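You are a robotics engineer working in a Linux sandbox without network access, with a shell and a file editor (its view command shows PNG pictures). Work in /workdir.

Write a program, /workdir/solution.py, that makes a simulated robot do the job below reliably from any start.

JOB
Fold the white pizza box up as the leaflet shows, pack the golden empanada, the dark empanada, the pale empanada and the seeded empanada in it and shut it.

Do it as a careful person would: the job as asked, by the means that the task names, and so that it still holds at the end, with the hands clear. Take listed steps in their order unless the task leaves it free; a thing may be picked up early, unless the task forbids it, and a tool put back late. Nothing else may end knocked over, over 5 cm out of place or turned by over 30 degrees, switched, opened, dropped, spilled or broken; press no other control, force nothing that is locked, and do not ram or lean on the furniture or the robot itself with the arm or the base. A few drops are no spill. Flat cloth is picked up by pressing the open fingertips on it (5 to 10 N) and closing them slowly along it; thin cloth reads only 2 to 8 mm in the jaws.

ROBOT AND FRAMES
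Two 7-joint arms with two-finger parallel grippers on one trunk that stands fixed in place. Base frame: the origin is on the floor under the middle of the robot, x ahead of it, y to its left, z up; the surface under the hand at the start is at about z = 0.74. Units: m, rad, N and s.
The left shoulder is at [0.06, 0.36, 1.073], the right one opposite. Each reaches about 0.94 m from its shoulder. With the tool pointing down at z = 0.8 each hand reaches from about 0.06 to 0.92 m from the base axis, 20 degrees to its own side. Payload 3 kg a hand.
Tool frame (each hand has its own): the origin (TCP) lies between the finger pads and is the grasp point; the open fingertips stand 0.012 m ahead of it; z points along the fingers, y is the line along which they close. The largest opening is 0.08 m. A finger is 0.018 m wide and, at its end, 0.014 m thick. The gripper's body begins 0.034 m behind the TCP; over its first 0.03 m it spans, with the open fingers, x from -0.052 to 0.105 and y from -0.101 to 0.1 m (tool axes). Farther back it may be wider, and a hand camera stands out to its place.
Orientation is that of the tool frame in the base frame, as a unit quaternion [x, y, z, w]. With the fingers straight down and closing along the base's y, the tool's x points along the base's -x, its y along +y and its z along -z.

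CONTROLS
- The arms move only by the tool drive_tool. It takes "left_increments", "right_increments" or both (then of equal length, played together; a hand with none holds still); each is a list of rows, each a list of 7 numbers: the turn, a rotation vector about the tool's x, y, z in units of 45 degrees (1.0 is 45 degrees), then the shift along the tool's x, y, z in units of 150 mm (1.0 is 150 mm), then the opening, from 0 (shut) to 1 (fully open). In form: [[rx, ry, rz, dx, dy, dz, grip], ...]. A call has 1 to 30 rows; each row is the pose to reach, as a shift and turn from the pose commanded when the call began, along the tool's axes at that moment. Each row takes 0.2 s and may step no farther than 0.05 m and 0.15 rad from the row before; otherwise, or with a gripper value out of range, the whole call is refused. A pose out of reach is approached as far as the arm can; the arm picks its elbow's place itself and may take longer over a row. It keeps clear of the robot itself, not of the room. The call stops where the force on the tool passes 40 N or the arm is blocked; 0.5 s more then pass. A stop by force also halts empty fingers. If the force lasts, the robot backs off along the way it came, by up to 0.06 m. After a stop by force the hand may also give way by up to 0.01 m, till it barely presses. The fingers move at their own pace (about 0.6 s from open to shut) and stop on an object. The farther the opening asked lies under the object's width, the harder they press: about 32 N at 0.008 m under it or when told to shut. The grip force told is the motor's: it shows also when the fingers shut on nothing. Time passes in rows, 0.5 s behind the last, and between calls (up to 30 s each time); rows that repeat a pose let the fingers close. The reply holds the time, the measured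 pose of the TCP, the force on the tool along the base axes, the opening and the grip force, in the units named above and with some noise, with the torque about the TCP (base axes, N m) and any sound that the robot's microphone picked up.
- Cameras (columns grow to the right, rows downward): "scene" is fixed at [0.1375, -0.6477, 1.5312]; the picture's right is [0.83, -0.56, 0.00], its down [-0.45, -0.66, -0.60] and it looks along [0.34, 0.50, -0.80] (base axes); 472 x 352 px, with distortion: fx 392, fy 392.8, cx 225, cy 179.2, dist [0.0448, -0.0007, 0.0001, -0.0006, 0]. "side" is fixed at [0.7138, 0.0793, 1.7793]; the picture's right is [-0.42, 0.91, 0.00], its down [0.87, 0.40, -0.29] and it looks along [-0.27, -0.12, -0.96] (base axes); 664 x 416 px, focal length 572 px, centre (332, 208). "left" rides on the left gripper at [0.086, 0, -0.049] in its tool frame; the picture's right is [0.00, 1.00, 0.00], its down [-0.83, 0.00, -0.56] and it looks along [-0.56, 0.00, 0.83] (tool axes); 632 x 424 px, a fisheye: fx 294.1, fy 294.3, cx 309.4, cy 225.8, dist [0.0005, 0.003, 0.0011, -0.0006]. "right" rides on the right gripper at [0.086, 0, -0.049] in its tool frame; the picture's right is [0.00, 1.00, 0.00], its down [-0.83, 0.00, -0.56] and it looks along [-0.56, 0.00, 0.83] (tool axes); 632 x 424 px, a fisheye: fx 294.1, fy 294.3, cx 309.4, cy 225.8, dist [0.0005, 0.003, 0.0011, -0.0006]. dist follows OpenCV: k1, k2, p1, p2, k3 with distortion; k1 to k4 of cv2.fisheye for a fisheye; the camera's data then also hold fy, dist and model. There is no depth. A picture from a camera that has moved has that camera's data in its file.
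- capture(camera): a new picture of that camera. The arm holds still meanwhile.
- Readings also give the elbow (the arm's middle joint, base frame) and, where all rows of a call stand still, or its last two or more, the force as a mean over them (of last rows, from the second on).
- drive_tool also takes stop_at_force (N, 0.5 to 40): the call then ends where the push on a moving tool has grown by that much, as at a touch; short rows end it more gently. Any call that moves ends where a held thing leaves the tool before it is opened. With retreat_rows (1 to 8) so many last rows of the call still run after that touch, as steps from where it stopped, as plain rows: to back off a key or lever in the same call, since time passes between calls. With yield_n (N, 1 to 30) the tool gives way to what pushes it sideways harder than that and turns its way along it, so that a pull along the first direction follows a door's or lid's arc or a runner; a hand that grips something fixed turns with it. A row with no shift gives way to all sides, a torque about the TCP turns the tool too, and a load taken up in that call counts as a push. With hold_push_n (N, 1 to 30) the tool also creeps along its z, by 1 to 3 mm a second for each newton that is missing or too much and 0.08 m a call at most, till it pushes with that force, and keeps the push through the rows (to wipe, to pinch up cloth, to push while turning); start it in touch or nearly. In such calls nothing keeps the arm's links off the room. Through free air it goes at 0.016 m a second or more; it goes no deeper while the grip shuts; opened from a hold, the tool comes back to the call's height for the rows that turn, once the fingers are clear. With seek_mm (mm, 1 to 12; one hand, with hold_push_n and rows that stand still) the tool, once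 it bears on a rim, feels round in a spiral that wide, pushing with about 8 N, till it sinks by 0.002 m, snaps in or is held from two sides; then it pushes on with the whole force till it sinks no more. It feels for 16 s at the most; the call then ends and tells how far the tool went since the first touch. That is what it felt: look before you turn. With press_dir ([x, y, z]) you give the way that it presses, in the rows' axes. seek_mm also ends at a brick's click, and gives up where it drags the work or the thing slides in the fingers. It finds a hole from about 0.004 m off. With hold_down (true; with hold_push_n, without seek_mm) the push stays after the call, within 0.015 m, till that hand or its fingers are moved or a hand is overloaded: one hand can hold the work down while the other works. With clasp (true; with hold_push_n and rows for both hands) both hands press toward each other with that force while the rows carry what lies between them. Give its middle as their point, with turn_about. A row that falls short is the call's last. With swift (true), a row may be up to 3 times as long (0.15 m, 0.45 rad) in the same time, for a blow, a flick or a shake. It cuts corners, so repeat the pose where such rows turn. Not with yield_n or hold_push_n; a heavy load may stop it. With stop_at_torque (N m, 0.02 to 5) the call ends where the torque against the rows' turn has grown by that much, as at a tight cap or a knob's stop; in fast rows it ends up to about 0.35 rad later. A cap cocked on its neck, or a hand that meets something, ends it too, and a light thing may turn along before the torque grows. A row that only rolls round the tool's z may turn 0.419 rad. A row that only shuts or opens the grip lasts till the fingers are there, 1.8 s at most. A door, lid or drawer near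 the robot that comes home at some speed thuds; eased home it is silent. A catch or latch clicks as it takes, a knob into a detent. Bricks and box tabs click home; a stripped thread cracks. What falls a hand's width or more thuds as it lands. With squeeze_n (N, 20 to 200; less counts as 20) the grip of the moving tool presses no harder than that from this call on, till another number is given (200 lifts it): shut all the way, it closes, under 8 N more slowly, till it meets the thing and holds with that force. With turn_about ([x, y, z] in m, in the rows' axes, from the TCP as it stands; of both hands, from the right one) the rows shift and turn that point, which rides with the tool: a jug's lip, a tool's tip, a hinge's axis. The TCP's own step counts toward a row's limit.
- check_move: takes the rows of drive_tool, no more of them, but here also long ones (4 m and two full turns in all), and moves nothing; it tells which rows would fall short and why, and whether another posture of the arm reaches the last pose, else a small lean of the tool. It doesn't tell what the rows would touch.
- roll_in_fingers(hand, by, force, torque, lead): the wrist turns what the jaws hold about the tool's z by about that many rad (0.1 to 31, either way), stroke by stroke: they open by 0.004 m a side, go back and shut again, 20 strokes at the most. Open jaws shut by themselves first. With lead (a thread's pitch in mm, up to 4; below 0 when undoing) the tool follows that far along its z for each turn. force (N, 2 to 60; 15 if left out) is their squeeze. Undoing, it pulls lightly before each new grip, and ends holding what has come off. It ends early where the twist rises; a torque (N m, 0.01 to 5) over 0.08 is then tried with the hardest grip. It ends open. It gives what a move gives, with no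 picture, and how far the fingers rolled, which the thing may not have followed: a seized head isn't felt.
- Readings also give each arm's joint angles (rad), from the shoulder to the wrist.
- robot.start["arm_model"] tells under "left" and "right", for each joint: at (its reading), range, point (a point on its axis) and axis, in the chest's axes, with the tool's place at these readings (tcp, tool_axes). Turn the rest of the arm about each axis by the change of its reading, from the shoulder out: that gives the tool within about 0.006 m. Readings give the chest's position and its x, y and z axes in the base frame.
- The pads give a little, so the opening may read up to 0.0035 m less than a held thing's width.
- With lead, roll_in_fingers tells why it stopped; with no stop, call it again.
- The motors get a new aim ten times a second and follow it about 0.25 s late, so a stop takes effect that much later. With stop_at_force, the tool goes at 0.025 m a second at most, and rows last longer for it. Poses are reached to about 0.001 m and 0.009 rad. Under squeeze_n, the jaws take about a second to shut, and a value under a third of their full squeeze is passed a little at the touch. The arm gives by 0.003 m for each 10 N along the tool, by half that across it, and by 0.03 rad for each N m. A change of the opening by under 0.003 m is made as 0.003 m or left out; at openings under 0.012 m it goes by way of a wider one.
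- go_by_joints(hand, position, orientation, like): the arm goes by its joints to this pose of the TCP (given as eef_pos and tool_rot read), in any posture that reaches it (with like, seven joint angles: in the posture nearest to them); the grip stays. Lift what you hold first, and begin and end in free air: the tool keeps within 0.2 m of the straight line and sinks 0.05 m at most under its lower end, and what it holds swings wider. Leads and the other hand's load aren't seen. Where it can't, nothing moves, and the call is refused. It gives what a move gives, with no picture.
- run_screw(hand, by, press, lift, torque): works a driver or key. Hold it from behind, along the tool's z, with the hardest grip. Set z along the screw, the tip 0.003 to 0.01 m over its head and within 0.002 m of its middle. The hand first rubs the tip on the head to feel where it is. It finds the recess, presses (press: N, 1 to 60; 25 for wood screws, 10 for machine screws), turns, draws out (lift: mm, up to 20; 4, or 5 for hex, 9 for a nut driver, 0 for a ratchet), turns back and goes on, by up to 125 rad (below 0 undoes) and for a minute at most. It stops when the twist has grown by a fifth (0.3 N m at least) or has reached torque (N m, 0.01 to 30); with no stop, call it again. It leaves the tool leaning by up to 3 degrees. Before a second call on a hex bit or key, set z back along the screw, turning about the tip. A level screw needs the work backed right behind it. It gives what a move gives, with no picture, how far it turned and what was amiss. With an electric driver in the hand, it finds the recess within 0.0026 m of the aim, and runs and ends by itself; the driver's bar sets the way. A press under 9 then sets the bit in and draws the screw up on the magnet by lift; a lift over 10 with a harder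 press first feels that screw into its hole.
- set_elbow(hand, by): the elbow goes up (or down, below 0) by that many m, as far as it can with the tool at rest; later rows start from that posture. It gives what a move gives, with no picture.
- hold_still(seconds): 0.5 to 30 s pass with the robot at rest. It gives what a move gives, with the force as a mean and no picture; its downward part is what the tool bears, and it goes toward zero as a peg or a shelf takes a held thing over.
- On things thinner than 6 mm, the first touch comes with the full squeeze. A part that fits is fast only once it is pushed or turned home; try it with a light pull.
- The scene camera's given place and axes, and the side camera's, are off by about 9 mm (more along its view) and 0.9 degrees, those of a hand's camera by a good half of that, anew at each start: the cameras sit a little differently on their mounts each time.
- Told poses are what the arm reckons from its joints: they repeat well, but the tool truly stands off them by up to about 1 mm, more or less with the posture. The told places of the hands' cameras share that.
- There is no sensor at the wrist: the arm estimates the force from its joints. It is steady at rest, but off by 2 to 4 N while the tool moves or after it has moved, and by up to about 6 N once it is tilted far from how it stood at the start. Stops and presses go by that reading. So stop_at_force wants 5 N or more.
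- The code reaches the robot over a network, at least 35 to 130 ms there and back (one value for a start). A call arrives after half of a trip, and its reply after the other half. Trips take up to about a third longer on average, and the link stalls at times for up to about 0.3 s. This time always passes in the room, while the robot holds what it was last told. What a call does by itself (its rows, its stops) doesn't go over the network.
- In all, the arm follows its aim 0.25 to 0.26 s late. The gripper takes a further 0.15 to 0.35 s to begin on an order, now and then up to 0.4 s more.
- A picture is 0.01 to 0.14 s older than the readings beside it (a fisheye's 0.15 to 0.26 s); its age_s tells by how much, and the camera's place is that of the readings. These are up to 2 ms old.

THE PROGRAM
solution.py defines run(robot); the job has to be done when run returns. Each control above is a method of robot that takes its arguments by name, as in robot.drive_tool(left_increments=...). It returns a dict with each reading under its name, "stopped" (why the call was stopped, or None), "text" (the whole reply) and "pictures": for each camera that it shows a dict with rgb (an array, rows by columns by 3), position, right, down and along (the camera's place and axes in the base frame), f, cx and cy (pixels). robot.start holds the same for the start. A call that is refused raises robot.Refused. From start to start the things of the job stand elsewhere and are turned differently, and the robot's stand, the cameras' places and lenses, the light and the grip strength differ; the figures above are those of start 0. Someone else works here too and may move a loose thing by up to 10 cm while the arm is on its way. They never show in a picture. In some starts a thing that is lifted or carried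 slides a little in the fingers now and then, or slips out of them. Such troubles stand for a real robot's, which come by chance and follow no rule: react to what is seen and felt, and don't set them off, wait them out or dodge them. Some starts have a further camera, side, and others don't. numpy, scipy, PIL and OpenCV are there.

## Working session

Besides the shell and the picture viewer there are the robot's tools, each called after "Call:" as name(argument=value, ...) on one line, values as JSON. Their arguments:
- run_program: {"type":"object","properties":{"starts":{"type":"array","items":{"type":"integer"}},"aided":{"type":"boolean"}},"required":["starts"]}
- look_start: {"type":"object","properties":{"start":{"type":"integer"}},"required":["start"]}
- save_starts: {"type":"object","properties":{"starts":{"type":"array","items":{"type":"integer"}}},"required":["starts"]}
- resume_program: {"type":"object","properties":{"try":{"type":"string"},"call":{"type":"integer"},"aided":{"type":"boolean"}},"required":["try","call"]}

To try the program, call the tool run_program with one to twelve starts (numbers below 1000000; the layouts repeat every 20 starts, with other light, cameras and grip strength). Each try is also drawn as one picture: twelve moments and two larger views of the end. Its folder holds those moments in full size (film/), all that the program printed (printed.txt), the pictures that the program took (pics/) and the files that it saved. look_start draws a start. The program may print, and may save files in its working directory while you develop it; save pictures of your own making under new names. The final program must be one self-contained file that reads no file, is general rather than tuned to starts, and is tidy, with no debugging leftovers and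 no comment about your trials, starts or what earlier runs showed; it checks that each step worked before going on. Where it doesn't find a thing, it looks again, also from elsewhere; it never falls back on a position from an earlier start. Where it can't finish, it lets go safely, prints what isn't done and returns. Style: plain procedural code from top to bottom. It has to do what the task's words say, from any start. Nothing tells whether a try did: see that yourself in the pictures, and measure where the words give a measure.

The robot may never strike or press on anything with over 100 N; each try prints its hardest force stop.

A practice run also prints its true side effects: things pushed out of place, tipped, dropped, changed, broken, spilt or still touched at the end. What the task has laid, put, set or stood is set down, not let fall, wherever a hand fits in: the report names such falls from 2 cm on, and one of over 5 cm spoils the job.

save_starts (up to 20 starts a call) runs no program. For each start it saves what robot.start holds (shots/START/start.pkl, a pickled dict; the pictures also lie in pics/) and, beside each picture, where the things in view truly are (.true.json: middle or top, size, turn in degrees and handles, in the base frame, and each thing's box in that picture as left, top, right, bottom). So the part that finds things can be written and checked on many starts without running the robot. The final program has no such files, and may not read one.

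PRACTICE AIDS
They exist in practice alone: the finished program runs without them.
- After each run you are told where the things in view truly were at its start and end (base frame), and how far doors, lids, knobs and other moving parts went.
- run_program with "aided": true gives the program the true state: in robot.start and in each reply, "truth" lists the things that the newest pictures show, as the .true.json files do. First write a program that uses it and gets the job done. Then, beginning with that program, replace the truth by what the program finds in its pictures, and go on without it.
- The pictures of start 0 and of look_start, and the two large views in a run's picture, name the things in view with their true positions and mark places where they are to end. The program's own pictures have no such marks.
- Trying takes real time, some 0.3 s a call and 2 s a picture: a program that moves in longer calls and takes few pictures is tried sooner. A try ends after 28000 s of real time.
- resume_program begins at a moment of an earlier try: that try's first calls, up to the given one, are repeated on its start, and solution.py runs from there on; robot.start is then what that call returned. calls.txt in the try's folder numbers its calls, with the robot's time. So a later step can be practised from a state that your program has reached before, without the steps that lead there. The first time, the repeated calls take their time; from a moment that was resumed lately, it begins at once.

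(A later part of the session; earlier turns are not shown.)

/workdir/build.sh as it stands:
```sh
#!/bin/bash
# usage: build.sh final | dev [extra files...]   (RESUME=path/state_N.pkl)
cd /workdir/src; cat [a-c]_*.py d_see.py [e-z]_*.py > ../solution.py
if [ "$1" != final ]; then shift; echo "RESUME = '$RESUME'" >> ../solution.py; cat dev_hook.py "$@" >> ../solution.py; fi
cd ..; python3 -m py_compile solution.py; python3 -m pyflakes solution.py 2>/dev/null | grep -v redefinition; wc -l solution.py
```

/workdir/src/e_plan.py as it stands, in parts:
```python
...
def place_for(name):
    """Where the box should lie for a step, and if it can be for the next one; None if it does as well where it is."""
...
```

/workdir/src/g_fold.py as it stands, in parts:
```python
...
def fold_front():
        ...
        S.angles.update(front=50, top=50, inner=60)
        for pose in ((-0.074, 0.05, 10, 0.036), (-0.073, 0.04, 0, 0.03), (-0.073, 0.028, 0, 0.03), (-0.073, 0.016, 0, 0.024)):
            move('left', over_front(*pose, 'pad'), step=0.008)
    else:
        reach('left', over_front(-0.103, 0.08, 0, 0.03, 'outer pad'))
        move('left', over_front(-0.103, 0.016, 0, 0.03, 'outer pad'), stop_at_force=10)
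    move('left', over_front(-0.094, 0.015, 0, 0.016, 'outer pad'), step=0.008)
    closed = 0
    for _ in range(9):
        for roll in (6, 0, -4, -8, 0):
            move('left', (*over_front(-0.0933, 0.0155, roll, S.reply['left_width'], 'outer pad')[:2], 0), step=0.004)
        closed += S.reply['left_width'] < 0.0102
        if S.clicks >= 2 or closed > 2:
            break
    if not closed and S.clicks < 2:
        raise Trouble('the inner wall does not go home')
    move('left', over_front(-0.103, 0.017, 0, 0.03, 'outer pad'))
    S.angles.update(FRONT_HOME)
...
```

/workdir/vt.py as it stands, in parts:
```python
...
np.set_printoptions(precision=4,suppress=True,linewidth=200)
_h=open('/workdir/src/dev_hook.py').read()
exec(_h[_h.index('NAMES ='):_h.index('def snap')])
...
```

```bash
cd /workdir; cat src/h_lid.py src/i_pack.py src/z_run.py src/dev_hook.py src/dev_x.py
```

```text
# ---------------------------------------------------------------- the lid

def lift_lid():
    """Take the lid by a wing and lift it, so that it stays far enough off the table for a finger."""
    def on_wing(degrees):
        return PANELS['back'].crease + turn(X, degrees) @ (-0.097, 0.168, 0.034), posture(90, -0.45 * degrees), (0, 0, 0)

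    rest = S.angles['back'] + S.angles['lid']
    take_places(holding('left', (0, -0.09, WALL_TOP), -90, 20, 18), on_wing(rest)[0] + Z * 0.03, *on_wing(rest)[1:], 0.032)
    come_down('right', *on_wing(rest))
    grip('right', 0)
    if S.reply['right_width'] < 0.0015:
        raise Trouble('the fingers missed the wing')
    move('right', *(on_box(*on_wing(degrees)) for degrees in np.linspace(rest, 64, 16)[1:]))
    wait(6)
    S.angles.update(back=19, lid=0)
    follow('right', [on_box(*on_wing(degrees)) for degrees in np.linspace(64, 38, 6)[1:]])
    grip('right', 0.032)
    move('right', shifted('right', (0, -0.03, 0.05)))


def on_lid(degrees):
    """The right hand's open fingers against the lid's outside, once back wall and lid have turned that far in all."""
    lean = np.interp(degrees, (0, 90, 160, 180), (32, 32, 30, 20))
    crease = PANELS['back'].crease + turn(X, min(degrees, 90)) @ Y * 0.0509
    if degrees < 90 - lean:
        radius, contact = 0.1745, (-HALF_FINGER, 0, -0.006)
    else:
        radius, contact = np.interp(degrees, (100, 135), (0.1565, 0.128)), (-HALF_FINGER, 0, TIP)
    if degrees > 180 - lean:
        radius, contact = radius - 2 * HALF_FINGER, (HALF_FINGER, 0, TIP)
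    return crease + turn(X, degrees) @ (0, radius, -CARD / 2), posture(90, lean), contact


def sweep(first, last, **options):
    count = int(abs(last - first) / 4) + 2
    move('right', *(on_box(*on_lid(degrees)) for degrees in np.linspace(first, last, count)), **options)


def get_under_lid(pitch):
    """Hold the box by its front wall and bring the right fingers under the lid's end. Returns where the sweep begins."""
    first = max(S.angles['back'] + S.angles['lid'] - 10, 9)
    point, rotation, contact = on_lid(first)
    outside = np.array((0, 0.36, point[2]))
    take_places(holding('left', (0, -0.09, WALL_TOP), -90, pitch, 13), outside, rotation, contact, OPEN)
    come_down('right', outside, rotation, contact)
    return first


def raise_back():
    """Stand the back wall up with the lid; let go, it sinks back part of the way."""
    first = get_under_lid(20)
    S.angles.update(back=70, lid=0)
    sweep(first, 92)
    wait(3)
    sweep(92, 22)
    S.angles.update(back=40, lid=0)
    move('right', shifted('right', Y * 0.05))


def shut_lid():
    """Turn the lid over, guide its flap in behind the front wall, and press it down."""
    def guide(y, z):
        return on_box((0, y, z), posture(-90, 42), (-HALF_FINGER, 0, TIP))

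    first = get_under_lid(42)
    S.angles.update(back=70, lid=20)
    sweep(first, 144)
    move('left', shifted('left', (0, -0.005, 0.01)), guide(-0.108, 0.086))
    sweep(144, 160)
    move('left', guide(-0.074, 0.086), step=0.006)
    together = np.linspace(0, 1, 5)[1:]
    if drive({'left': [guide(-0.074 - 0.001 * share, 0.086 - 0.014 * share) for share in together],
              'right': [on_box(*on_lid(160 + 7.5 * share)) for share in together]}):
        raise Trouble('the flap does not go in')
    move('left', guide(-0.115, 0.074), guide(-0.16, 0.14))
    sweep(167.5, 180, stop_at_force=15)
    free = force('right')[2]
    for degrees in (181.5, 183, 184.5):
        if force('right')[2] - free < 8:
            move('right', on_box(*on_lid(degrees)))
    wait(8)
    move('right', shifted('right', Z * 0.03), step=0.006)


# ---------------------------------------------------------------- packing

KINDS = ('golden', 'dark', 'pale', 'seeded')
SLOTS = np.array([(-0.045, 0.037, 0), (0.045, 0.037, 180), (-0.045, -0.031, 0), (0.045, -0.031, 180)])
FOOTPRINT = np.array([(0.0435 * np.cos(a), 0.047 * np.sin(a) - 0.022, 0) for a in np.linspace(0, np.pi, 9)]
                     + [(x, -0.022, 0) for x in (-0.022, 0, 0.022)] + [(0, 0, 0)]
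                     + [(x, y, 0) for x in (-0.009, 0.009) for y in (-0.04, 0.04)])
CARRY = 0.075


def kind_of(empanada):
    if not 0.69 < empanada.tint < 0.85:
        return 'pale' if empanada.tint > 0.8 else 'dark'
    return 'seeded' if empanada.specks > 0.027 else 'golden'


def in_box(place):
    """Where a place on the table (x, y, yaw) lies in the box's frame."""
    return np.array([*to_box((*place[:2], TABLE))[:2], place[2] - S.box[2]])


def ground(place):
    """How high what lies at that place rests over the table."""
    if np.all(np.abs(in_frame(np.array([*place[:2], 0]), S.board))[:2] < BOARD[0, :2]):
        return BOARD_TOP
    return CARD if np.all(np.abs(in_box(place)[:2]) < PANELS['floor'].outline.max(0)[:2]) else 0


def over(place, height, yaw, opening=None):
    return np.array([place[0], place[1], TABLE + height + TIP]), posture(yaw), opening


def holds():
    return S.reply['left_grasp_force'] > 1.2 and S.reply['left_width'] > 0.035


def nearest_empanada(view, place, extent):
    found = find_empanadas(view, place, extent, ground(place) + 0.01)
    found = [empanada for empanada in found if np.linalg.norm(empanada.place[:2] - place[:2]) < extent]
    if not found:
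        raise Trouble('the empanada is no longer there')
    return min(found, key=lambda empanada: np.linalg.norm(empanada.place[:2] - place[:2]))


def pick(place):
    """Take the empanada there across its middle, softly. Returns the hand's turn against it."""
    flip = min((0, 180), key=lambda flip: abs(wrap(place[2] + flip - heading(place[:2] - SHOULDER['left']) - 138)))
    yaw = place[2] + flip
    view = view_from('left', place[:2] + turn(Z, yaw)[:2, 0] * 0.035, 0.2, yaw, 0)
    place = nearest_empanada(view, place, 0.03).place
    yaw += wrap(2 * (place[2] - yaw)) / 2
    fly('left', over(place, CARRY, yaw, 0.066), CARRY)
    if np.linalg.norm(nearest_empanada(snap('left'), place, 0.03).place[:2] - place[:2]) > 0.007:
        raise Trouble('the empanada has moved')
    move('left', over(place, ground(place) + 0.035, yaw))
    move('left', over(place, ground(place) + 0.005, yaw), stop_at_force=6)
    grip('left', 0.06)
    grip('left', 0.0555)
    for opening in np.arange(0.0473, 0.042, -0.0008):
        grip('left', opening + 0.004)
        grip('left', opening)
        wait(0.6)
        if S.reply['left_grasp_force'] > 2.3:
            break
    else:
        raise Trouble('the fingers find no empanada')
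    rise('left', CARRY)
    return wrap(yaw - place[2])


def put(slot, flip):
    """Carry the empanada over the front wall and set it down on the box's floor."""
    place, yaw = to_base((*slot[:2], 0)), S.box[2] + slot[2] + flip
    for stop in (to_base((slot[0], -0.16, 0)), place):
        if not holds():
            raise Trouble('the empanada has slipped out')
        fly('left', over(stop, CARRY, yaw), CARRY)
    drive({'left': [over(place, CARD + 0.0065, yaw)]}, stop_at_force=7)
    grip('left', 0.056)
    rise('left', CARRY)


def look_into_box(laid):
    """Where empanadas lie in the box, in its frame: those seen, and any that was laid there and does not show."""
    found = find_empanadas(look(None, 'left'), S.box, 0.1, CARD + 0.01)
    seen = [in_box(empanada.place) for empanada in found if ground(empanada.place) == CARD]
    return seen + [place for place in laid if all(np.linalg.norm((place - other)[:2]) > 0.035 for other in seen)]


def room_among(packed):
    """The place for one more empanada and the fingers: the first free slot, moved as far as it takes to clear the others."""
    def cost(place):
        points = FOOTPRINT @ turn(Z, place[2]).T + [*place[:2], 0]
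        overlap = sum(np.maximum(-beyond_rim(in_frame(points, other)), 0).sum() for other in packed)
        return 2 * overlap + min(np.linalg.norm(place - slot) + 0.01 * (k // 2) + 0.001 * k for k, slot in enumerate(SLOTS))

    return min((np.array([x, y, yaw]) for x in np.arange(-0.048, 0.049, 0.003) for y in np.arange(-0.033, 0.042, 0.002)
                for yaw in (0, 180)), key=cost)


def find_loose(places):
    """The empanadas outside the box, sought from over these places, in the order in which they are to be packed."""
    for middle in places:
        view = view_from('left', (min(middle[0], 0.62), min(middle[1], 0.36)), 0.34)
        found = [empanada for empanada in find_empanadas(view, middle, 0.22, BOARD_TOP + 0.01)
                 if ground(empanada.place) != CARD and empanada.score > 0.6]
        if found:
            return sorted(found, key=lambda empanada: KINDS.index(kind_of(empanada)))
    return []


def pack():
    """Lay the empanadas into the box, the back row first, till all four lie there and none outside."""
    park('right', ceiling())
    laid = []
    for _ in range(10):
        packed, board = look_into_box(laid), S.board[:2]
        elsewhere = [(board + to_base(-Y * 0.1)[:2]) / 2, to_base(-Y * 0.14), board + (0.1, 0.1), board - (0.1, -0.1)]
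        loose = find_loose([board] + (elsewhere if len(packed) < len(KINDS) else []))
        if not loose:
            if len(packed) < len(KINDS):
                raise Trouble('an empanada is not to be found')
            park('left', ceiling())
            return
        try:
            slot = room_among(packed)
            put(slot, pick(loose[0].place))
            laid.append(slot)
        except Trouble as trouble:
            print(trouble)
            grip('left', 0.058)
    raise Trouble('the empanadas do not get into the box')


# ---------------------------------------------------------------- the job

def work(stage, panel, action, done):
    """Do a step at its place, and again till the picture shows that it has worked."""
    for _ in range(6):
        if done():
            return
        bring_to(stage)
        attempt(action, panel)
    if not done():
        raise Trouble(f'the {panel} does not stay as it should')


def crease(name, stage, fold, least, aim):
    """Overfold a panel by as much as it springs back, and by more if it then still stands short."""
    def action():
        angle = min(held[-1] * aim / S.angles[name] if S.angles[name] > 0.45 * held[-1] else aim / SPRING_BACK, 172)
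        fold(name, angle)
        held.append(angle)

    held = [np.inf]
    work(stage, name, action, lambda: S.angles[name] >= least)


def lid_angle():
    return S.angles['back'] + S.angles['lid']


def do_job(to_do):
    survey()
    look()
    for side in SIDES:
        crease(side + ' wall', side + ' wall', fold_up, 83, 88)
    to_do.remove('side walls')
    for side in SIDES:
        for end in ENDS:
            crease(f'{side} {end} ear', side + ' ears', fold_ear, 78, 83 if end == 'front' else 85)
    to_do.remove('ears')
    work('front', 'front', fold_front, lambda: S.clicks >= 2 and S.angles['front'] > 85)
    S.fast = FRONT_HOME
    S.angles.update(FRONT_HOME)
    to_do.remove('front wall')
    for side in SIDES:
        crease(side + ' wing', side + ' wing', fold_up, 87.5, 89)
    crease('flap', 'lid', fold_up, 70, 76)
    to_do.remove('wings and flap')
    work('lid', 'back', lift_lid, lambda: lid_angle() > 15)
    work('lid', 'back', raise_back, lambda: S.angles['back'] > 28)
    to_do.remove('back wall')
    pack()
    to_do.remove('packing')
    work('lid', 'back', shut_lid, lambda: lid_angle() > 175)
    to_do.remove('shutting the lid')


def run(robot):
    S.robot, S.reply, S.clicks = robot, robot.start, 0
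    S.box, S.doubted = np.array([0.5, -0.2, 180.0]), np.zeros(2)
    S.angles, S.fast = dict.fromkeys(PANELS, 0.0), {}
    S.aim = {hand: (*tool(hand), OPEN) for hand in HANDS}
    to_do = ['side walls', 'ears', 'front wall', 'wings and flap', 'back wall', 'packing', 'shutting the lid']
    try:
        do_job(to_do)
    except (Trouble, robot.Refused) as trouble:
        print(f'Given up, as {trouble}. Not done: {", ".join(to_do)}.')
        with suppress(Trouble, robot.Refused):
            let_go()


# ================================================================ development only
import pickle, os, time, traceback
np.set_printoptions(precision=3, suppress=True, linewidth=200)
DATA = []; TRACE = (); ONLY = (); STOP_AT = 0
NAMES = {'right side': 'near wall', 'left side': 'far wall', 'front wall': 'front', 'wall top': 'top', 'inner wall': 'inner',
         'back wall': 'back', 'lid': 'lid', 'lid flap': 'flap', 'right lid wing': 'near wing', 'left lid wing': 'far wing',
         'right front ear': 'near front ear', 'left front ear': 'far front ear', 'right back ear': 'near back ear', 'left back ear': 'far back ear'}
SHORT = dict(zip(NAMES.values(), 'nW fW F T I Bk Lid Fl nG fG nF fF nB fB'.split()))
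def named(truth): return {t['name'].replace('white pizza box', '').strip() or 'box': t for t in truth or []}
def truebox(T):
    b = T['box']; a = np.radians(b['yaw']); c = np.array(b['centre'][:2])
    M = {'front wall': (0, -.0916), 'right side': (.1015, 0), 'left side': (-.1015, 0), 'back wall': (0, .0916)}
    A = np.array([(0, 0)] + [M[k] for k in M if k in T], float); Q = np.array([c] + [T[k]['pivot'][:2] for k in M if k in T]); A0 = A - A.mean(0); Q0 = Q - Q.mean(0)
    if len(A) >= 4: a = np.arctan2((A0[:, 0] * Q0[:, 1] - A0[:, 1] * Q0[:, 0]).sum(), (A0 * Q0).sum())
    c = Q.mean(0) - turn(Z, np.degrees(a))[:2, :2] @ A.mean(0)
    return np.r_[c, np.degrees(a) % 360]
def trueangles(T): return {NAMES[k]: T[k]['now'] for k in NAMES if k in T}
def fmt(A): return ' '.join(f'{SHORT[k]}{A[k]:.0f}' for k in SHORT if k in A and abs(A[k]) > 0.9)
def snap(hand):
    wait(0.5); r = S.robot.capture(camera=hand); view = take_in(hand, r['pictures'][hand])
    view.T = named(r.get('truth')); view.pic = r['pictures'][hand]
    view.rec = dict(hand=hand, pic=view.pic, T=view.T, box=S.box.copy(), angles=dict(S.angles), call=S.robot.n, tag=traceback.extract_stack()[-2].name,
                    stack=[f.name for f in traceback.extract_stack()[-6:-1]], aim=dict(S.aim), mount=dict(getattr(S, 'mount', {})))
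    DATA.append(view.rec); return view
class Counted:
    def __init__(s, robot): s.r = robot; s.n = 0; s.start = robot.start; s.Refused = robot.Refused
    def __getattr__(s, name):
        def call(**kw):
            s.n += 1; r = getattr(s.r, name)(**kw)
            extra = [l for l in r.get('text', '').split('\n') if not l.startswith(('time', 'left_', 'right_', 'chest', 'left joints', 'right joints', 'stops so far'))]
            if extra and name != 'capture': print(f'   !{s.n}', ' '.join(extra).replace('out of reach, approached as far as the arm can', 'OOR').replace('; the commanded pose is now the measured one', '')[:150], [f.name for f in traceback.extract_stack()[-6:-1] if f.name not in ('drive', 'move')])
            if TRACE and name != 'capture' and any(f.name in TRACE for f in traceback.extract_stack()):
                T = named(r.get('truth')); b = truebox(T) if 'box' in T else None
                hs = ' '.join(f"{h[0].upper()}{np.round(to_box(np.array(r[h + '_eef_pos']) + Rotation.from_quat(r[h + '_tool_rot']).as_matrix()[:, 2] * TIP) * 1000, 1)}f{np.round(np.array(r[h + '_ft_force']) @ box_axes()).astype(int)}w{r[h + '_width'] * 1000:.0f}" for h in HANDS)
                A = trueangles(T); A = {k: v for k, v in A.items() if not ONLY or SHORT[k] in ONLY}
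                print(f'  {s.n + S.offset}', fmt(A), '' if b is None else f'b{np.round(in_box(b)[:2] * 1000).astype(int)}{wrap(b[2] - S.box[2]):.0f}', hs.replace('  ', ' ').replace('[ ', '[').replace('  ', ' '))
            if STOP_AT and s.n >= STOP_AT: raise SystemError('enough')
            return r
        return call
def dump():
    pickle.dump(DATA, open('data.pkl', 'wb'))
def checkpoint():
    st = {k: v for k, v in vars(S).items() if k not in ('robot', 'reply', 'fit')}
    pickle.dump(st, open(f'state_{S.robot.n + S.offset}.pkl', 'wb'))
def logged(f):
    def g(*a, **k):
        print(f'[{S.robot.n + S.offset}] {f.__name__}', *[np.round(x, 3) if not isinstance(x, str) else x for x in a if not isinstance(x, SimpleNamespace) and np.size(x) < 5], *([a[0][-1]] if f.__name__ == 'slide' else []))
        return f(*a, **k)
    return g
for _n in ('slide', 'fold_up', 'fold_ear', 'fold_front', 'lift_lid', 'raise_back', 'shut_lid', 'pick', 'put'): globals()[_n] = logged(globals()[_n])
_look = look
def look(*a):
    exp = S.box.copy(); n = len(DATA); view = _look(*a); T = view.T; d = in_box(exp); msg = ''
    if 'box' in T:
        e = in_box(truebox(T)); A = trueangles(T)
        msg = f"err {e[0]*1000:.1f} {e[1]*1000:.1f} {wrap(e[2]):.1f} " + ' '.join(f'{SHORT[k]}={A[k]:.0f}' for k in A if abs(A[k] - S.angles[k]) > 2.6)
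    if len(DATA) > n + 1 + bool(a and a[0]): msg += f' PICS {len(DATA) - n}'
    print(f'  {S.robot.n + S.offset} look {np.round(S.box, 3)} exp {d[0]*1000:.0f} {d[1]*1000:.0f} {wrap(d[2]):.0f} sh{SH[-1]:.2f}', fmt(S.angles), msg); checkpoint(); return view
_measure = measure; SH = []
def measure(views, loose):
    views[0].rec.update(loose=loose, fast=S.fast, n=len(views)); SH.append(_measure(views, loose)); views[0].T = {**views[-1].T, **views[0].T}; return SH[-1]
_fe = find_empanadas
def find_empanadas(view, *a):
    F = _fe(view, *a); view.rec['emp'] = a
    if view.rec['stack'][-2] != 'pick' and view.rec['stack'][-1] != 'pick': print('      emp', ' '.join(f'{kind_of(f)[:4]}{f.score:.2f}' + (str(np.round(in_box(f.place) * [1000, 1000, 1]).astype(int)) if ground(f.place) == CARD else '') for f in F))
    return F
_survey = survey
def survey():
    if RESUME:
        vars(S).update(pickle.load(open(RESUME, 'rb'))); S.angles = {k: S.angles.get(k, 0) for k in PANELS}; S.offset = int(RESUME.split('_')[-1][:-4]); return
    _survey(); print('survey', S.box, 'leaflet', S.leaflet, 'board', S.board, 'edge', S.table_edge)
    if 'box' in DATA[0]['T']: print('   true', truebox(DATA[0]['T']))
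_run = run
def run(robot):
    S.offset = 0
    try: _run(Counted(robot))
    except SystemError: pass
    except Exception: traceback.print_exc(limit=-3, file=__import__('sys').stdout)
    finally: dump()
_work = work; SKIP = 0; STEP = [0]
def work(*a):
    STEP[0] += 1
    if STEP[0] > SKIP: _work(*a)
    if STEP[0] == LAST: raise SystemError('last step')
LAST = 0
LAST = 1
```

```bash
cd /workdir; sed -i 's/    for _ in range(6):\n        goal/XX/' src/f_look.py
python3 - <<'E'
import re
p='/workdir/src/f_look.py'; s=open(p).read()
s=s.replace('''    for _ in range(6):
        goal = place_for(stage)''','''    for _ in range(9):
        goal = place_for(stage)''')
open(p,'w').write(s)
p='/workdir/src/dev_hook.py'; s=open(p).read()
s=s.replace("DATA = []; TRACE","""import builtins
QUIET = False
def print(*a, **k):
    if QUIET and 'file' not in k and not str(a[0]).startswith('Given up'):
        with open('log.txt', 'a') as f: builtins.print(*a, file=f)
    else: builtins.print(*a, **k)
DATA = []; TRACE""")
open(p,'w').write(s)
E
echo "QUIET = True" > src/dev_x.py; ./build.sh dev dev_x.py
```

```text
1395 solution.py
```

Call:
run_program(starts=[4,5,6,7,8,10,11,12,13,19], aided=true)

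```text
start 4: the program ran to its end; ended at 1171 s after 639 calls; force stops 0; side effects: none; picture: runs/066_start4/film.png
truly, at the start (base frame, m): white pizza box middle [0.442, 0.016, 0.741], turned -167.0 degrees; golden empanada middle [0.386, 0.367, 0.767], turned 69.0 degrees; white pizza box inside top [0.442, 0.015, 0.743], turned -167.0 degrees; dark empanada middle [0.463, 0.345, 0.767], turned 76.0 degrees; pale empanada middle [0.423, 0.483, 0.767], turned 78.0 degrees; seeded empanada middle [0.499, 0.458, 0.767], turned 71.0 degrees; white pizza box left side middle [0.566, 0.044, 0.741], turned to 0.0 degrees (shut 90.0, open 0.0); white pizza box left back ear middle [0.592, -0.07, 0.741], turned to 0.0 degrees (shut 90.0, open 0.0); serving board middle [0.445, 0.411, 0.747], turned -17.0 degrees; white pizza box back wall middle [0.468, -0.098, 0.741], turned to -0.0 degrees (shut 90.0, open 0.0); white pizza box left front ear middle [0.54, 0.159, 0.741], turned to -0.0 degrees (shut 90.0, open 0.0); white pizza box front wall middle [0.416, 0.131, 0.741], turned to -0.0 degrees (shut 90.0, open 0.0); white pizza box wall top middle [0.41, 0.159, 0.741], turned to -0.0 degrees (shut 90.0, open 0.0); white pizza box inner wall middle [0.404, 0.186, 0.741], turned to -0.0 degrees (shut 90.0, open 0.0); white pizza box left lid wing middle [0.607, -0.185, 0.741], turned to 0.0 degrees (shut 90.0, open 0.0); white pizza box right side middle [0.318, -0.012, 0.741], turned to 0.0 degrees (shut 90.0, open 0.0)
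truly, at the end (base frame, m): white pizza box middle [0.502, -0.08, 0.741], turned -176.0 degrees; golden empanada middle [0.549, -0.114, 0.756], turned -178.0 degrees; white pizza box inside top [0.502, -0.082, 0.743], turned -176.0 degrees; dark empanada middle [0.459, -0.12, 0.756], turned 1.0 degrees; pale empanada middle [0.545, -0.046, 0.756], turned -174.0 degrees; seeded empanada middle [0.454, -0.051, 0.756], turned 4.0 degrees; serving board middle [0.445, 0.411, 0.747], turned -17.0 degrees; white pizza box lid middle [0.502, -0.086, 0.789], turned to 93.4 degrees (shut 90.0, open 0.0); white pizza box wall top middle [0.495, 0.008, 0.793], turned to 81.5 degrees (shut 90.0, open 0.0); white pizza box right lid wing middle [0.405, -0.091, 0.769], turned to 89.2 degrees (shut 90.0, open 0.0); white pizza box right side middle [0.401, -0.087, 0.767], turned to 89.7 degrees (shut 90.0, open 0.0); white pizza box right front ear middle [0.423, 0.003, 0.767], turned to 89.6 degrees (shut 90.0, open 0.0); white pizza box inner wall middle [0.496, 0.005, 0.768], turned to 97.6 degrees (shut 90.0, open 0.0); white pizza box lid flap middle [0.496, 0.0, 0.765], turned to 86.6 degrees (shut 90.0, open 0.0); white pizza box back wall middle [0.509, -0.172, 0.767], turned to 88.8 degrees (shut 90.0, open 0.0); white pizza box front wall middle [0.495, 0.012, 0.767], turned to 89.5 degrees (shut 90.0, open 0.0)
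truly, parts that move: white pizza box left side turns from 90 (shut) to 0 (open) degrees: 0 at the start, 0 to 147 on the way, 89.5 at the end; white pizza box left back ear turns from 90 (shut) to 0 (open) degrees: 0 at the start, -28.6 to 147.6 on the way, 89.5 at the end; white pizza box back wall turns from 90 (shut) to 0 (open) degrees: -0 at the start, -0.7 to 90.5 on the way, 88.8 at the end; white pizza box left front ear turns from 90 (shut) to 0 (open) degrees: -0 at the start, -28.6 to 141.3 on the way, 89.6 at the end; white pizza box front wall turns from 90 (shut) to 0 (open) degrees: -0 at the start, -1.5 to 90.7 on the way, 89.5 at the end; white pizza box wall top turns from 90 (shut) to 0 (open) degrees: -0 at the start, -0.2 to 97.9 on the way, 81.5 at the end; white pizza box inner wall turns from 90 (shut) to 0 (open) degrees: -0 at the start, -0 to 109.2 on the way, 97.6 at the end; white pizza box left lid wing turns from 90 (shut) to 0 (open) degrees: 0 at the start, 0 to 154.9 on the way, 90.3 at the end

start 5: the program ran to its end; ended at 1311 s after 688 calls; force stops 2, the hardest at 40 N; side effects: none; picture: runs/066_start5/film.png
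truly, at the start (base frame, m): white pizza box middle [0.459, -0.329, 0.741], turned 15.0 degrees; golden empanada middle [0.533, 0.225, 0.767], turned 49.0 degrees; white pizza box inside top [0.458, -0.327, 0.743], turned 15.0 degrees; dark empanada middle [0.598, 0.178, 0.767], turned 56.0 degrees; pale empanada middle [0.607, 0.322, 0.767], turned 58.0 degrees; seeded empanada middle [0.67, 0.272, 0.767], turned 51.0 degrees; serving board middle [0.604, 0.247, 0.747], turned -37.0 degrees; white pizza box right back ear middle [0.55, -0.183, 0.741], turned to 0.0 degrees (shut 90.0, open 0.0); white pizza box back wall middle [0.428, -0.216, 0.741], turned to -0.0 degrees (shut 90.0, open 0.0); white pizza box right lid wing middle [0.51, -0.074, 0.741], turned to 0.0 degrees (shut 90.0, open 0.0); white pizza box right side middle [0.581, -0.296, 0.741], turned to 0.0 degrees (shut 90.0, open 0.0); white pizza box lid middle [0.398, -0.108, 0.741], turned to 0.0 degrees (shut 90.0, open 0.0); white pizza box lid flap middle [0.37, -0.004, 0.741], turned to 0.0 degrees (shut 90.0, open 0.0); white pizza box left back ear middle [0.305, -0.25, 0.741], turned to 0.0 degrees (shut 90.0, open 0.0); white pizza box left lid wing middle [0.285, -0.135, 0.741], turned to 0.0 degrees (shut 90.0, open 0.0); leaflet middle [0.838, -0.196, 0.873], turned -89.0 degrees
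truly, at the end (base frame, m): white pizza box middle [0.502, -0.081, 0.741], turned -176.0 degrees; golden empanada middle [0.551, -0.114, 0.756], turned -176.0 degrees; white pizza box inside top [0.502, -0.082, 0.743], turned -176.0 degrees; dark empanada middle [0.458, -0.121, 0.756], turned 4.0 degrees; seeded empanada middle [0.454, -0.052, 0.756], turned 6.0 degrees; white pizza box lid middle [0.502, -0.087, 0.789], turned to 93.8 degrees (shut 90.0, open 0.0); white pizza box wall top middle [0.496, 0.008, 0.793], turned to 79.2 degrees (shut 90.0, open 0.0); white pizza box right lid wing middle [0.406, -0.091, 0.769], turned to 91.9 degrees (shut 90.0, open 0.0); white pizza box right side middle [0.401, -0.088, 0.767], turned to 90.7 degrees (shut 90.0, open 0.0); white pizza box right front ear middle [0.424, 0.003, 0.767], turned to 89.6 degrees (shut 90.0, open 0.0); white pizza box inner wall middle [0.496, 0.004, 0.769], turned to 99.9 degrees (shut 90.0, open 0.0); white pizza box lid flap middle [0.496, 0.0, 0.765], turned to 86.1 degrees (shut 90.0, open 0.0); white pizza box back wall middle [0.508, -0.173, 0.767], turned to 88.3 degrees (shut 90.0, open 0.0); white pizza box front wall middle [0.496, 0.011, 0.767], turned to 89.6 degrees (shut 90.0, open 0.0); white pizza box left lid wing middle [0.599, -0.078, 0.769], turned to 89.7 degrees (shut 90.0, open 0.0); white pizza box left back ear middle [0.581, -0.164, 0.767], turned to 89.5 degrees (shut 90.0, open 0.0)
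truly, parts that move: white pizza box right back ear turns from 90 (shut) to 0 (open) degrees: 0 at the start, -37.4 to 148.3 on the way, 89.5 at the end; white pizza box back wall turns from 90 (shut) to 0 (open) degrees: -0 at the start, -0.6 to 90.5 on the way, 88.3 at the end; white pizza box right lid wing turns from 90 (shut) to 0 (open) degrees: 0 at the start, -0.1 to 155 on the way, 91.9 at the end; white pizza box right side turns from 90 (shut) to 0 (open) degrees: 0 at the start, 0 to 149 on the way, 90.7 at the end; white pizza box lid turns from 90 (shut) to 0 (open) degrees: 0 at the start, -1.4 to 93.8 on the way, 93.8 at the end; white pizza box lid flap turns from 90 (shut) to 0 (open) degrees: 0 at the start, 0 to 138 on the way, 86.1 at the end; white pizza box left back ear turns from 90 (shut) to 0 (open) degrees: 0 at the start, -33.1 to 148.7 on the way, 89.5 at the end; white pizza box left lid wing turns from 90 (shut) to 0 (open) degrees: 0 at the start, 0 to 157.9 on the way, 89.7 at the end

start 6: the program ran to its end; ended at 1212 s after 664 calls; force stops 0; side effects: none; picture: runs/066_start6/film.png
truly, at the start (base frame, m): white pizza box middle [0.429, -0.177, 0.741], turned 170.0 degrees; golden empanada middle [0.42, 0.296, 0.767], turned -25.0 degrees; white pizza box inside top [0.428, -0.178, 0.743], turned 170.0 degrees; dark empanada middle [0.393, 0.221, 0.767], turned -18.0 degrees; pale empanada middle [0.533, 0.252, 0.767], turned -16.0 degrees; seeded empanada middle [0.503, 0.178, 0.767], turned -23.0 degrees; serving board middle [0.461, 0.234, 0.747], turned -111.0 degrees; white pizza box left front ear middle [0.575, -0.084, 0.741], turned to -0.0 degrees (shut 90.0, open 0.0); white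 pizza box front wall middle [0.45, -0.061, 0.741], turned to -0.0 degrees (shut 90.0, open 0.0); white pizza box wall top middle [0.455, -0.033, 0.741], turned to -0.0 degrees (shut 90.0, open 0.0); white pizza box left side middle [0.554, -0.2, 0.741], turned to 0.0 degrees (shut 90.0, open 0.0); white pizza box inner wall middle [0.461, -0.005, 0.741], turned to -0.0 degrees (shut 90.0, open 0.0); leaflet middle [0.812, -0.162, 0.873], turned -104.0 degrees; white pizza box right front ear middle [0.325, -0.038, 0.741], turned to -0.0 degrees (shut 90.0, open 0.0); white pizza box left back ear middle [0.532, -0.315, 0.741], turned to 0.0 degrees (shut 90.0, open 0.0); white pizza box back wall middle [0.407, -0.292, 0.741], turned to -0.0 degrees (shut 90.0, open 0.0)
truly, at the end (base frame, m): white pizza box middle [0.492, -0.072, 0.741], turned -175.0 degrees; golden empanada middle [0.542, -0.106, 0.756], turned -175.0 degrees; white pizza box inside top [0.492, -0.073, 0.743], turned -175.0 degrees; dark empanada middle [0.45, -0.112, 0.756], turned 5.0 degrees; pale empanada middle [0.535, -0.037, 0.756], turned -175.0 degrees; seeded empanada middle [0.444, -0.044, 0.756], turned 3.0 degrees; white pizza box lid middle [0.492, -0.078, 0.789], turned to 93.8 degrees (shut 90.0, open 0.0); serving board middle [0.461, 0.234, 0.747], turned -111.0 degrees; white pizza box wall top middle [0.484, 0.017, 0.793], turned to 80.5 degrees (shut 90.0, open 0.0); white pizza box right lid wing middle [0.396, -0.084, 0.769], turned to 90.6 degrees (shut 90.0, open 0.0); white pizza box right side middle [0.391, -0.08, 0.767], turned to 89.9 degrees (shut 90.0, open 0.0); white pizza box right front ear middle [0.412, 0.01, 0.767], turned to 89.6 degrees (shut 90.0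, open 0.0); white pizza box inner wall middle [0.485, 0.013, 0.769], turned to 98.6 degrees (shut 90.0, open 0.0); white pizza box lid flap middle [0.485, 0.009, 0.765], turned to 86.1 degrees (shut 90.0, open 0.0); white pizza box front wall middle [0.484, 0.02, 0.767], turned to 89.5 degrees (shut 90.0, open 0.0); white pizza box back wall middle [0.5, -0.164, 0.767], turned to 88.4 degrees (shut 90.0, open 0.0)
truly, parts that move: white pizza box left front ear turns from 90 (shut) to 0 (open) degrees: -0 at the start, -34.9 to 144.5 on the way, 89.6 at the end; white pizza box front wall turns from 90 (shut) to 0 (open) degrees: -0 at the start, -0 to 90.6 on the way, 89.5 at the end; white pizza box wall top turns from 90 (shut) to 0 (open) degrees: -0 at the start, -0.3 to 97.7 on the way, 80.5 at the end; white pizza box left side turns from 90 (shut) to 0 (open) degrees: 0 at the start, 0 to 148.4 on the way, 89.6 at the end; white pizza box inner wall turns from 90 (shut) to 0 (open) degrees: -0 at the start, -0 to 109.4 on the way, 98.6 at the end; white pizza box right front ear turns from 90 (shut) to 0 (open) degrees: -0 at the start, -27.9 to 143.6 on the way, 89.6 at the end; white pizza box left back ear turns from 90 (shut) to 0 (open) degrees: 0 at the start, -34.8 to 146.8 on the way, 89.5 at the end; white pizza box back wall turns from 90 (shut) to 0 (open) degrees: -0 at the start, -0.7 to 90.5 on the way, 88.4 at the end

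start 7: the program ran to its end; ended at 1142 s after 593 calls; force stops 0; side effects: none; picture: runs/066_start7/film.png
truly, at the start (base frame, m): white pizza box middle [0.409, -0.141, 0.741], turned -172.0 degrees; golden empanada middle [0.391, 0.314, 0.767], turned -25.0 degrees; white pizza box inside top [0.409, -0.142, 0.743], turned -172.0 degrees; dark empanada middle [0.364, 0.239, 0.767], turned -18.0 degrees; pale empanada middle [0.504, 0.27, 0.767], turned -16.0 degrees; seeded empanada middle [0.474, 0.196, 0.767], turned -23.0 degrees; white pizza box left front ear middle [0.518, -0.006, 0.741], turned to -0.0 degrees (shut 90.0, open 0.0); white pizza box left side middle [0.534, -0.123, 0.741], turned to 0.0 degrees (shut 90.0, open 0.0); white pizza box front wall middle [0.392, -0.025, 0.741], turned to -0.0 degrees (shut 90.0, open 0.0); white pizza box wall top middle [0.388, 0.004, 0.741], turned to -0.0 degrees (shut 90.0, open 0.0); white pizza box inner wall middle [0.384, 0.032, 0.741], turned to 0.0 degrees (shut 90.0, open 0.0); serving board middle [0.431, 0.252, 0.747], turned -111.0 degrees; white pizza box left back ear middle [0.551, -0.238, 0.741], turned to 0.0 degrees (shut 90.0, open 0.0); white pizza box back wall middle [0.425, -0.257, 0.741], turned to -0.0 degrees (shut 90.0, open 0.0); white pizza box right front ear middle [0.266, -0.042, 0.741], turned to -0.0 degrees (shut 90.0, open 0.0); white pizza box right side middle [0.283, -0.159, 0.741], turned to 0.0 degrees (shut 90.0, open 0.0)
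truly, at the end (base frame, m): white pizza box middle [0.503, -0.082, 0.741], turned -176.0 degrees; golden empanada middle [0.553, -0.115, 0.756], turned -176.0 degrees; white pizza box inside top [0.504, -0.083, 0.743], turned -176.0 degrees; dark empanada middle [0.465, -0.121, 0.756], turned 3.0 degrees; pale empanada middle [0.547, -0.047, 0.756], turned -176.0 degrees; seeded empanada middle [0.458, -0.054, 0.756], turned 2.0 degrees; serving board middle [0.431, 0.252, 0.747], turned -111.0 degrees; white pizza box lid middle [0.504, -0.089, 0.789], turned to 94.4 degrees (shut 90.0, open 0.0); white pizza box wall top middle [0.497, 0.007, 0.793], turned to 81.4 degrees (shut 90.0, open 0.0); white pizza box right lid wing middle [0.408, -0.093, 0.769], turned to 93.0 degrees (shut 90.0, open 0.0); white pizza box right side middle [0.402, -0.089, 0.767], turned to 89.8 degrees (shut 90.0, open 0.0); white pizza box right front ear middle [0.425, 0.001, 0.767], turned to 89.6 degrees (shut 90.0, open 0.0); white pizza box inner wall middle [0.497, 0.003, 0.768], turned to 97.7 degrees (shut 90.0, open 0.0); white pizza box lid flap middle [0.498, -0.002, 0.765], turned to 85.4 degrees (shut 90.0, open 0.0); white pizza box front wall middle [0.497, 0.01, 0.767], turned to 89.5 degrees (shut 90.0, open 0.0); white pizza box back wall middle [0.51, -0.174, 0.767], turned to 87.8 degrees (shut 90.0, open 0.0)
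truly, parts that move: white pizza box left front ear turns from 90 (shut) to 0 (open) degrees: -0 at the start, -32.9 to 144.4 on the way, 89.6 at the end; white pizza box left side turns from 90 (shut) to 0 (open) degrees: 0 at the start, 0 to 148 on the way, 89.6 at the end; white pizza box front wall turns from 90 (shut) to 0 (open) degrees: -0 at the start, -0 to 90.6 on the way, 89.5 at the end; white pizza box wall top turns from 90 (shut) to 0 (open) degrees: -0 at the start, -0.3 to 98 on the way, 81.4 at the end; white pizza box inner wall turns from 90 (shut) to 0 (open) degrees: 0 at the start, 0 to 105.7 on the way, 97.7 at the end; white pizza box left back ear turns from 90 (shut) to 0 (open) degrees: 0 at the start, -32.9 to 148.3 on the way, 89.5 at the end; white pizza box back wall turns from 90 (shut) to 0 (open) degrees: -0 at the start, -0.7 to 90.5 on the way, 87.8 at the end; white pizza box right front ear turns from 90 (shut) to 0 (open) degrees: -0 at the start, -29.7 to 142.6 on the way, 89.6 at the end

start 8: the program ran to its end; ended at 1148 s after 606 calls; force stops 0; side effects: none; picture: runs/066_start8/film.png
truly, at the start (base frame, m): white pizza box middle [0.622, 0.034, 0.741], turned 173.0 degrees; golden empanada middle [0.635, 0.464, 0.767], turned -92.0 degrees; white pizza box inside top [0.622, 0.033, 0.743], turned 173.0 degrees; dark empanada middle [0.555, 0.46, 0.767], turned -85.0 degrees; pale empanada middle [0.638, 0.343, 0.767], turned -83.0 degrees; seeded empanada middle [0.558, 0.342, 0.767], turned -90.0 degrees; white pizza box back wall middle [0.608, -0.082, 0.741], turned to -0.0 degrees (shut 90.0, open 0.0); white pizza box right side middle [0.496, 0.049, 0.741], turned to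 0.0 degrees (shut 90.0, open 0.0); white pizza box front wall middle [0.636, 0.151, 0.741], turned to -0.0 degrees (shut 90.0, open 0.0); white pizza box right back ear middle [0.482, -0.066, 0.741], turned to 0.0 degrees (shut 90.0, open 0.0); white pizza box left side middle [0.749, 0.019, 0.741], turned to 0.0 degrees (shut 90.0, open 0.0); white pizza box wall top middle [0.64, 0.18, 0.741], turned to -0.0 degrees (shut 90.0, open 0.0); white pizza box right front ear middle [0.51, 0.166, 0.741], turned to -0.0 degrees (shut 90.0, open 0.0); serving board middle [0.594, 0.403, 0.747], turned -178.0 degrees; white pizza box left back ear middle [0.735, -0.097, 0.741], turned to 0.0 degrees (shut 90.0, open 0.0); white pizza box inner wall middle [0.643, 0.208, 0.741], turned to -0.0 degrees (shut 90.0, open 0.0)
truly, at the end (base frame, m): white pizza box middle [0.504, -0.081, 0.741], turned -176.0 degrees; golden empanada middle [0.552, -0.116, 0.756], turned 177.0 degrees; dark empanada middle [0.463, -0.121, 0.756], turned 4.0 degrees; pale empanada middle [0.549, -0.047, 0.756], turned -176.0 degrees; seeded empanada middle [0.458, -0.053, 0.756], turned -1.0 degrees; white pizza box lid middle [0.504, -0.089, 0.798], turned to 89.3 degrees (shut 90.0, open 0.0); white pizza box right lid wing middle [0.408, -0.091, 0.778], turned to 91.7 degrees (shut 90.0, open 0.0); white pizza box wall top middle [0.498, 0.007, 0.793], turned to 80.5 degrees (shut 90.0, open 0.0); white pizza box lid flap middle [0.498, -0.001, 0.782], turned to 89.6 degrees (shut 90.0, open 0.0); white pizza box right side middle [0.403, -0.088, 0.767], turned to 90.3 degrees (shut 90.0, open 0.0); white pizza box right front ear middle [0.426, 0.002, 0.767], turned to 89.6 degrees (shut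 90.0, open 0.0); white pizza box inner wall middle [0.498, 0.003, 0.769], turned to 98.5 degrees (shut 90.0, open 0.0); serving board middle [0.594, 0.403, 0.747], turned -178.0 degrees; white pizza box back wall middle [0.51, -0.174, 0.767], turned to 87.3 degrees (shut 90.0, open 0.0); white pizza box front wall middle [0.498, 0.01, 0.767], turned to 89.5 degrees (shut 90.0, open 0.0); white pizza box left lid wing middle [0.601, -0.078, 0.778], turned to 90.1 degrees (shut 90.0, open 0.0)
truly, parts that move: white pizza box back wall turns from 90 (shut) to 0 (open) degrees: -0 at the start, -0.6 to 90.5 on the way, 87.3 at the end; white pizza box right side turns from 90 (shut) to 0 (open) degrees: 0 at the start, 0 to 148.4 on the way, 90.3 at the end; white pizza box front wall turns from 90 (shut) to 0 (open) degrees: -0 at the start, -0 to 90.7 on the way, 89.5 at the end; white pizza box right back ear turns from 90 (shut) to 0 (open) degrees: 0 at the start, -34.9 to 148.4 on the way, 89.5 at the end; white pizza box left side turns from 90 (shut) to 0 (open) degrees: 0 at the start, 0 to 146.8 on the way, 89.5 at the end; white pizza box wall top turns from 90 (shut) to 0 (open) degrees: -0 at the start, -0.2 to 98.1 on the way, 80.5 at the end; white pizza box right front ear turns from 90 (shut) to 0 (open) degrees: -0 at the start, -35 to 143.5 on the way, 89.6 at the end; white pizza box left back ear turns from 90 (shut) to 0 (open) degrees: 0 at the start, -27.9 to 146.8 on the way, 89.4 at the end

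start 10: the program ran to its end; ended at 1138 s after 606 calls; force stops 0; side effects: none; picture: runs/066_start10/film.png
truly, at the start (base frame, m): white pizza box middle [0.563, -0.308, 0.741], turned 153.0 degrees; golden empanada middle [0.558, 0.167, 0.767], turned 12.0 degrees; white pizza box inside top [0.562, -0.31, 0.743], turned 153.0 degrees; dark empanada middle [0.582, 0.09, 0.767], turned 19.0 degrees; pale empanada middle [0.676, 0.199, 0.767], turned 21.0 degrees; seeded empanada middle [0.696, 0.122, 0.767], turned 14.0 degrees; white pizza box front wall middle [0.617, -0.204, 0.741], turned to -0.0 degrees (shut 90.0, open 0.0); white pizza box wall top middle [0.63, -0.179, 0.741], turned to -0.0 degrees (shut 90.0, open 0.0); white pizza box left side middle [0.676, -0.367, 0.741], turned to 0.0 degrees (shut 90.0, open 0.0); serving board middle [0.628, 0.142, 0.747], turned -74.0 degrees; white pizza box left front ear middle [0.729, -0.263, 0.741], turned to -0.0 degrees (shut 90.0, open 0.0); leaflet middle [0.855, -0.249, 0.873], turned -102.0 degrees; white pizza box inner wall middle [0.643, -0.154, 0.741], turned to -0.0 degrees (shut 90.0, open 0.0); white pizza box back wall middle [0.509, -0.413, 0.741], turned to -0.0 degrees (shut 90.0, open 0.0); white pizza box right side middle [0.45, -0.25, 0.741], turned to 0.0 degrees (shut 90.0, open 0.0); white pizza box right front ear middle [0.504, -0.146, 0.741], turned to -0.0 degrees (shut 90.0, open 0.0)
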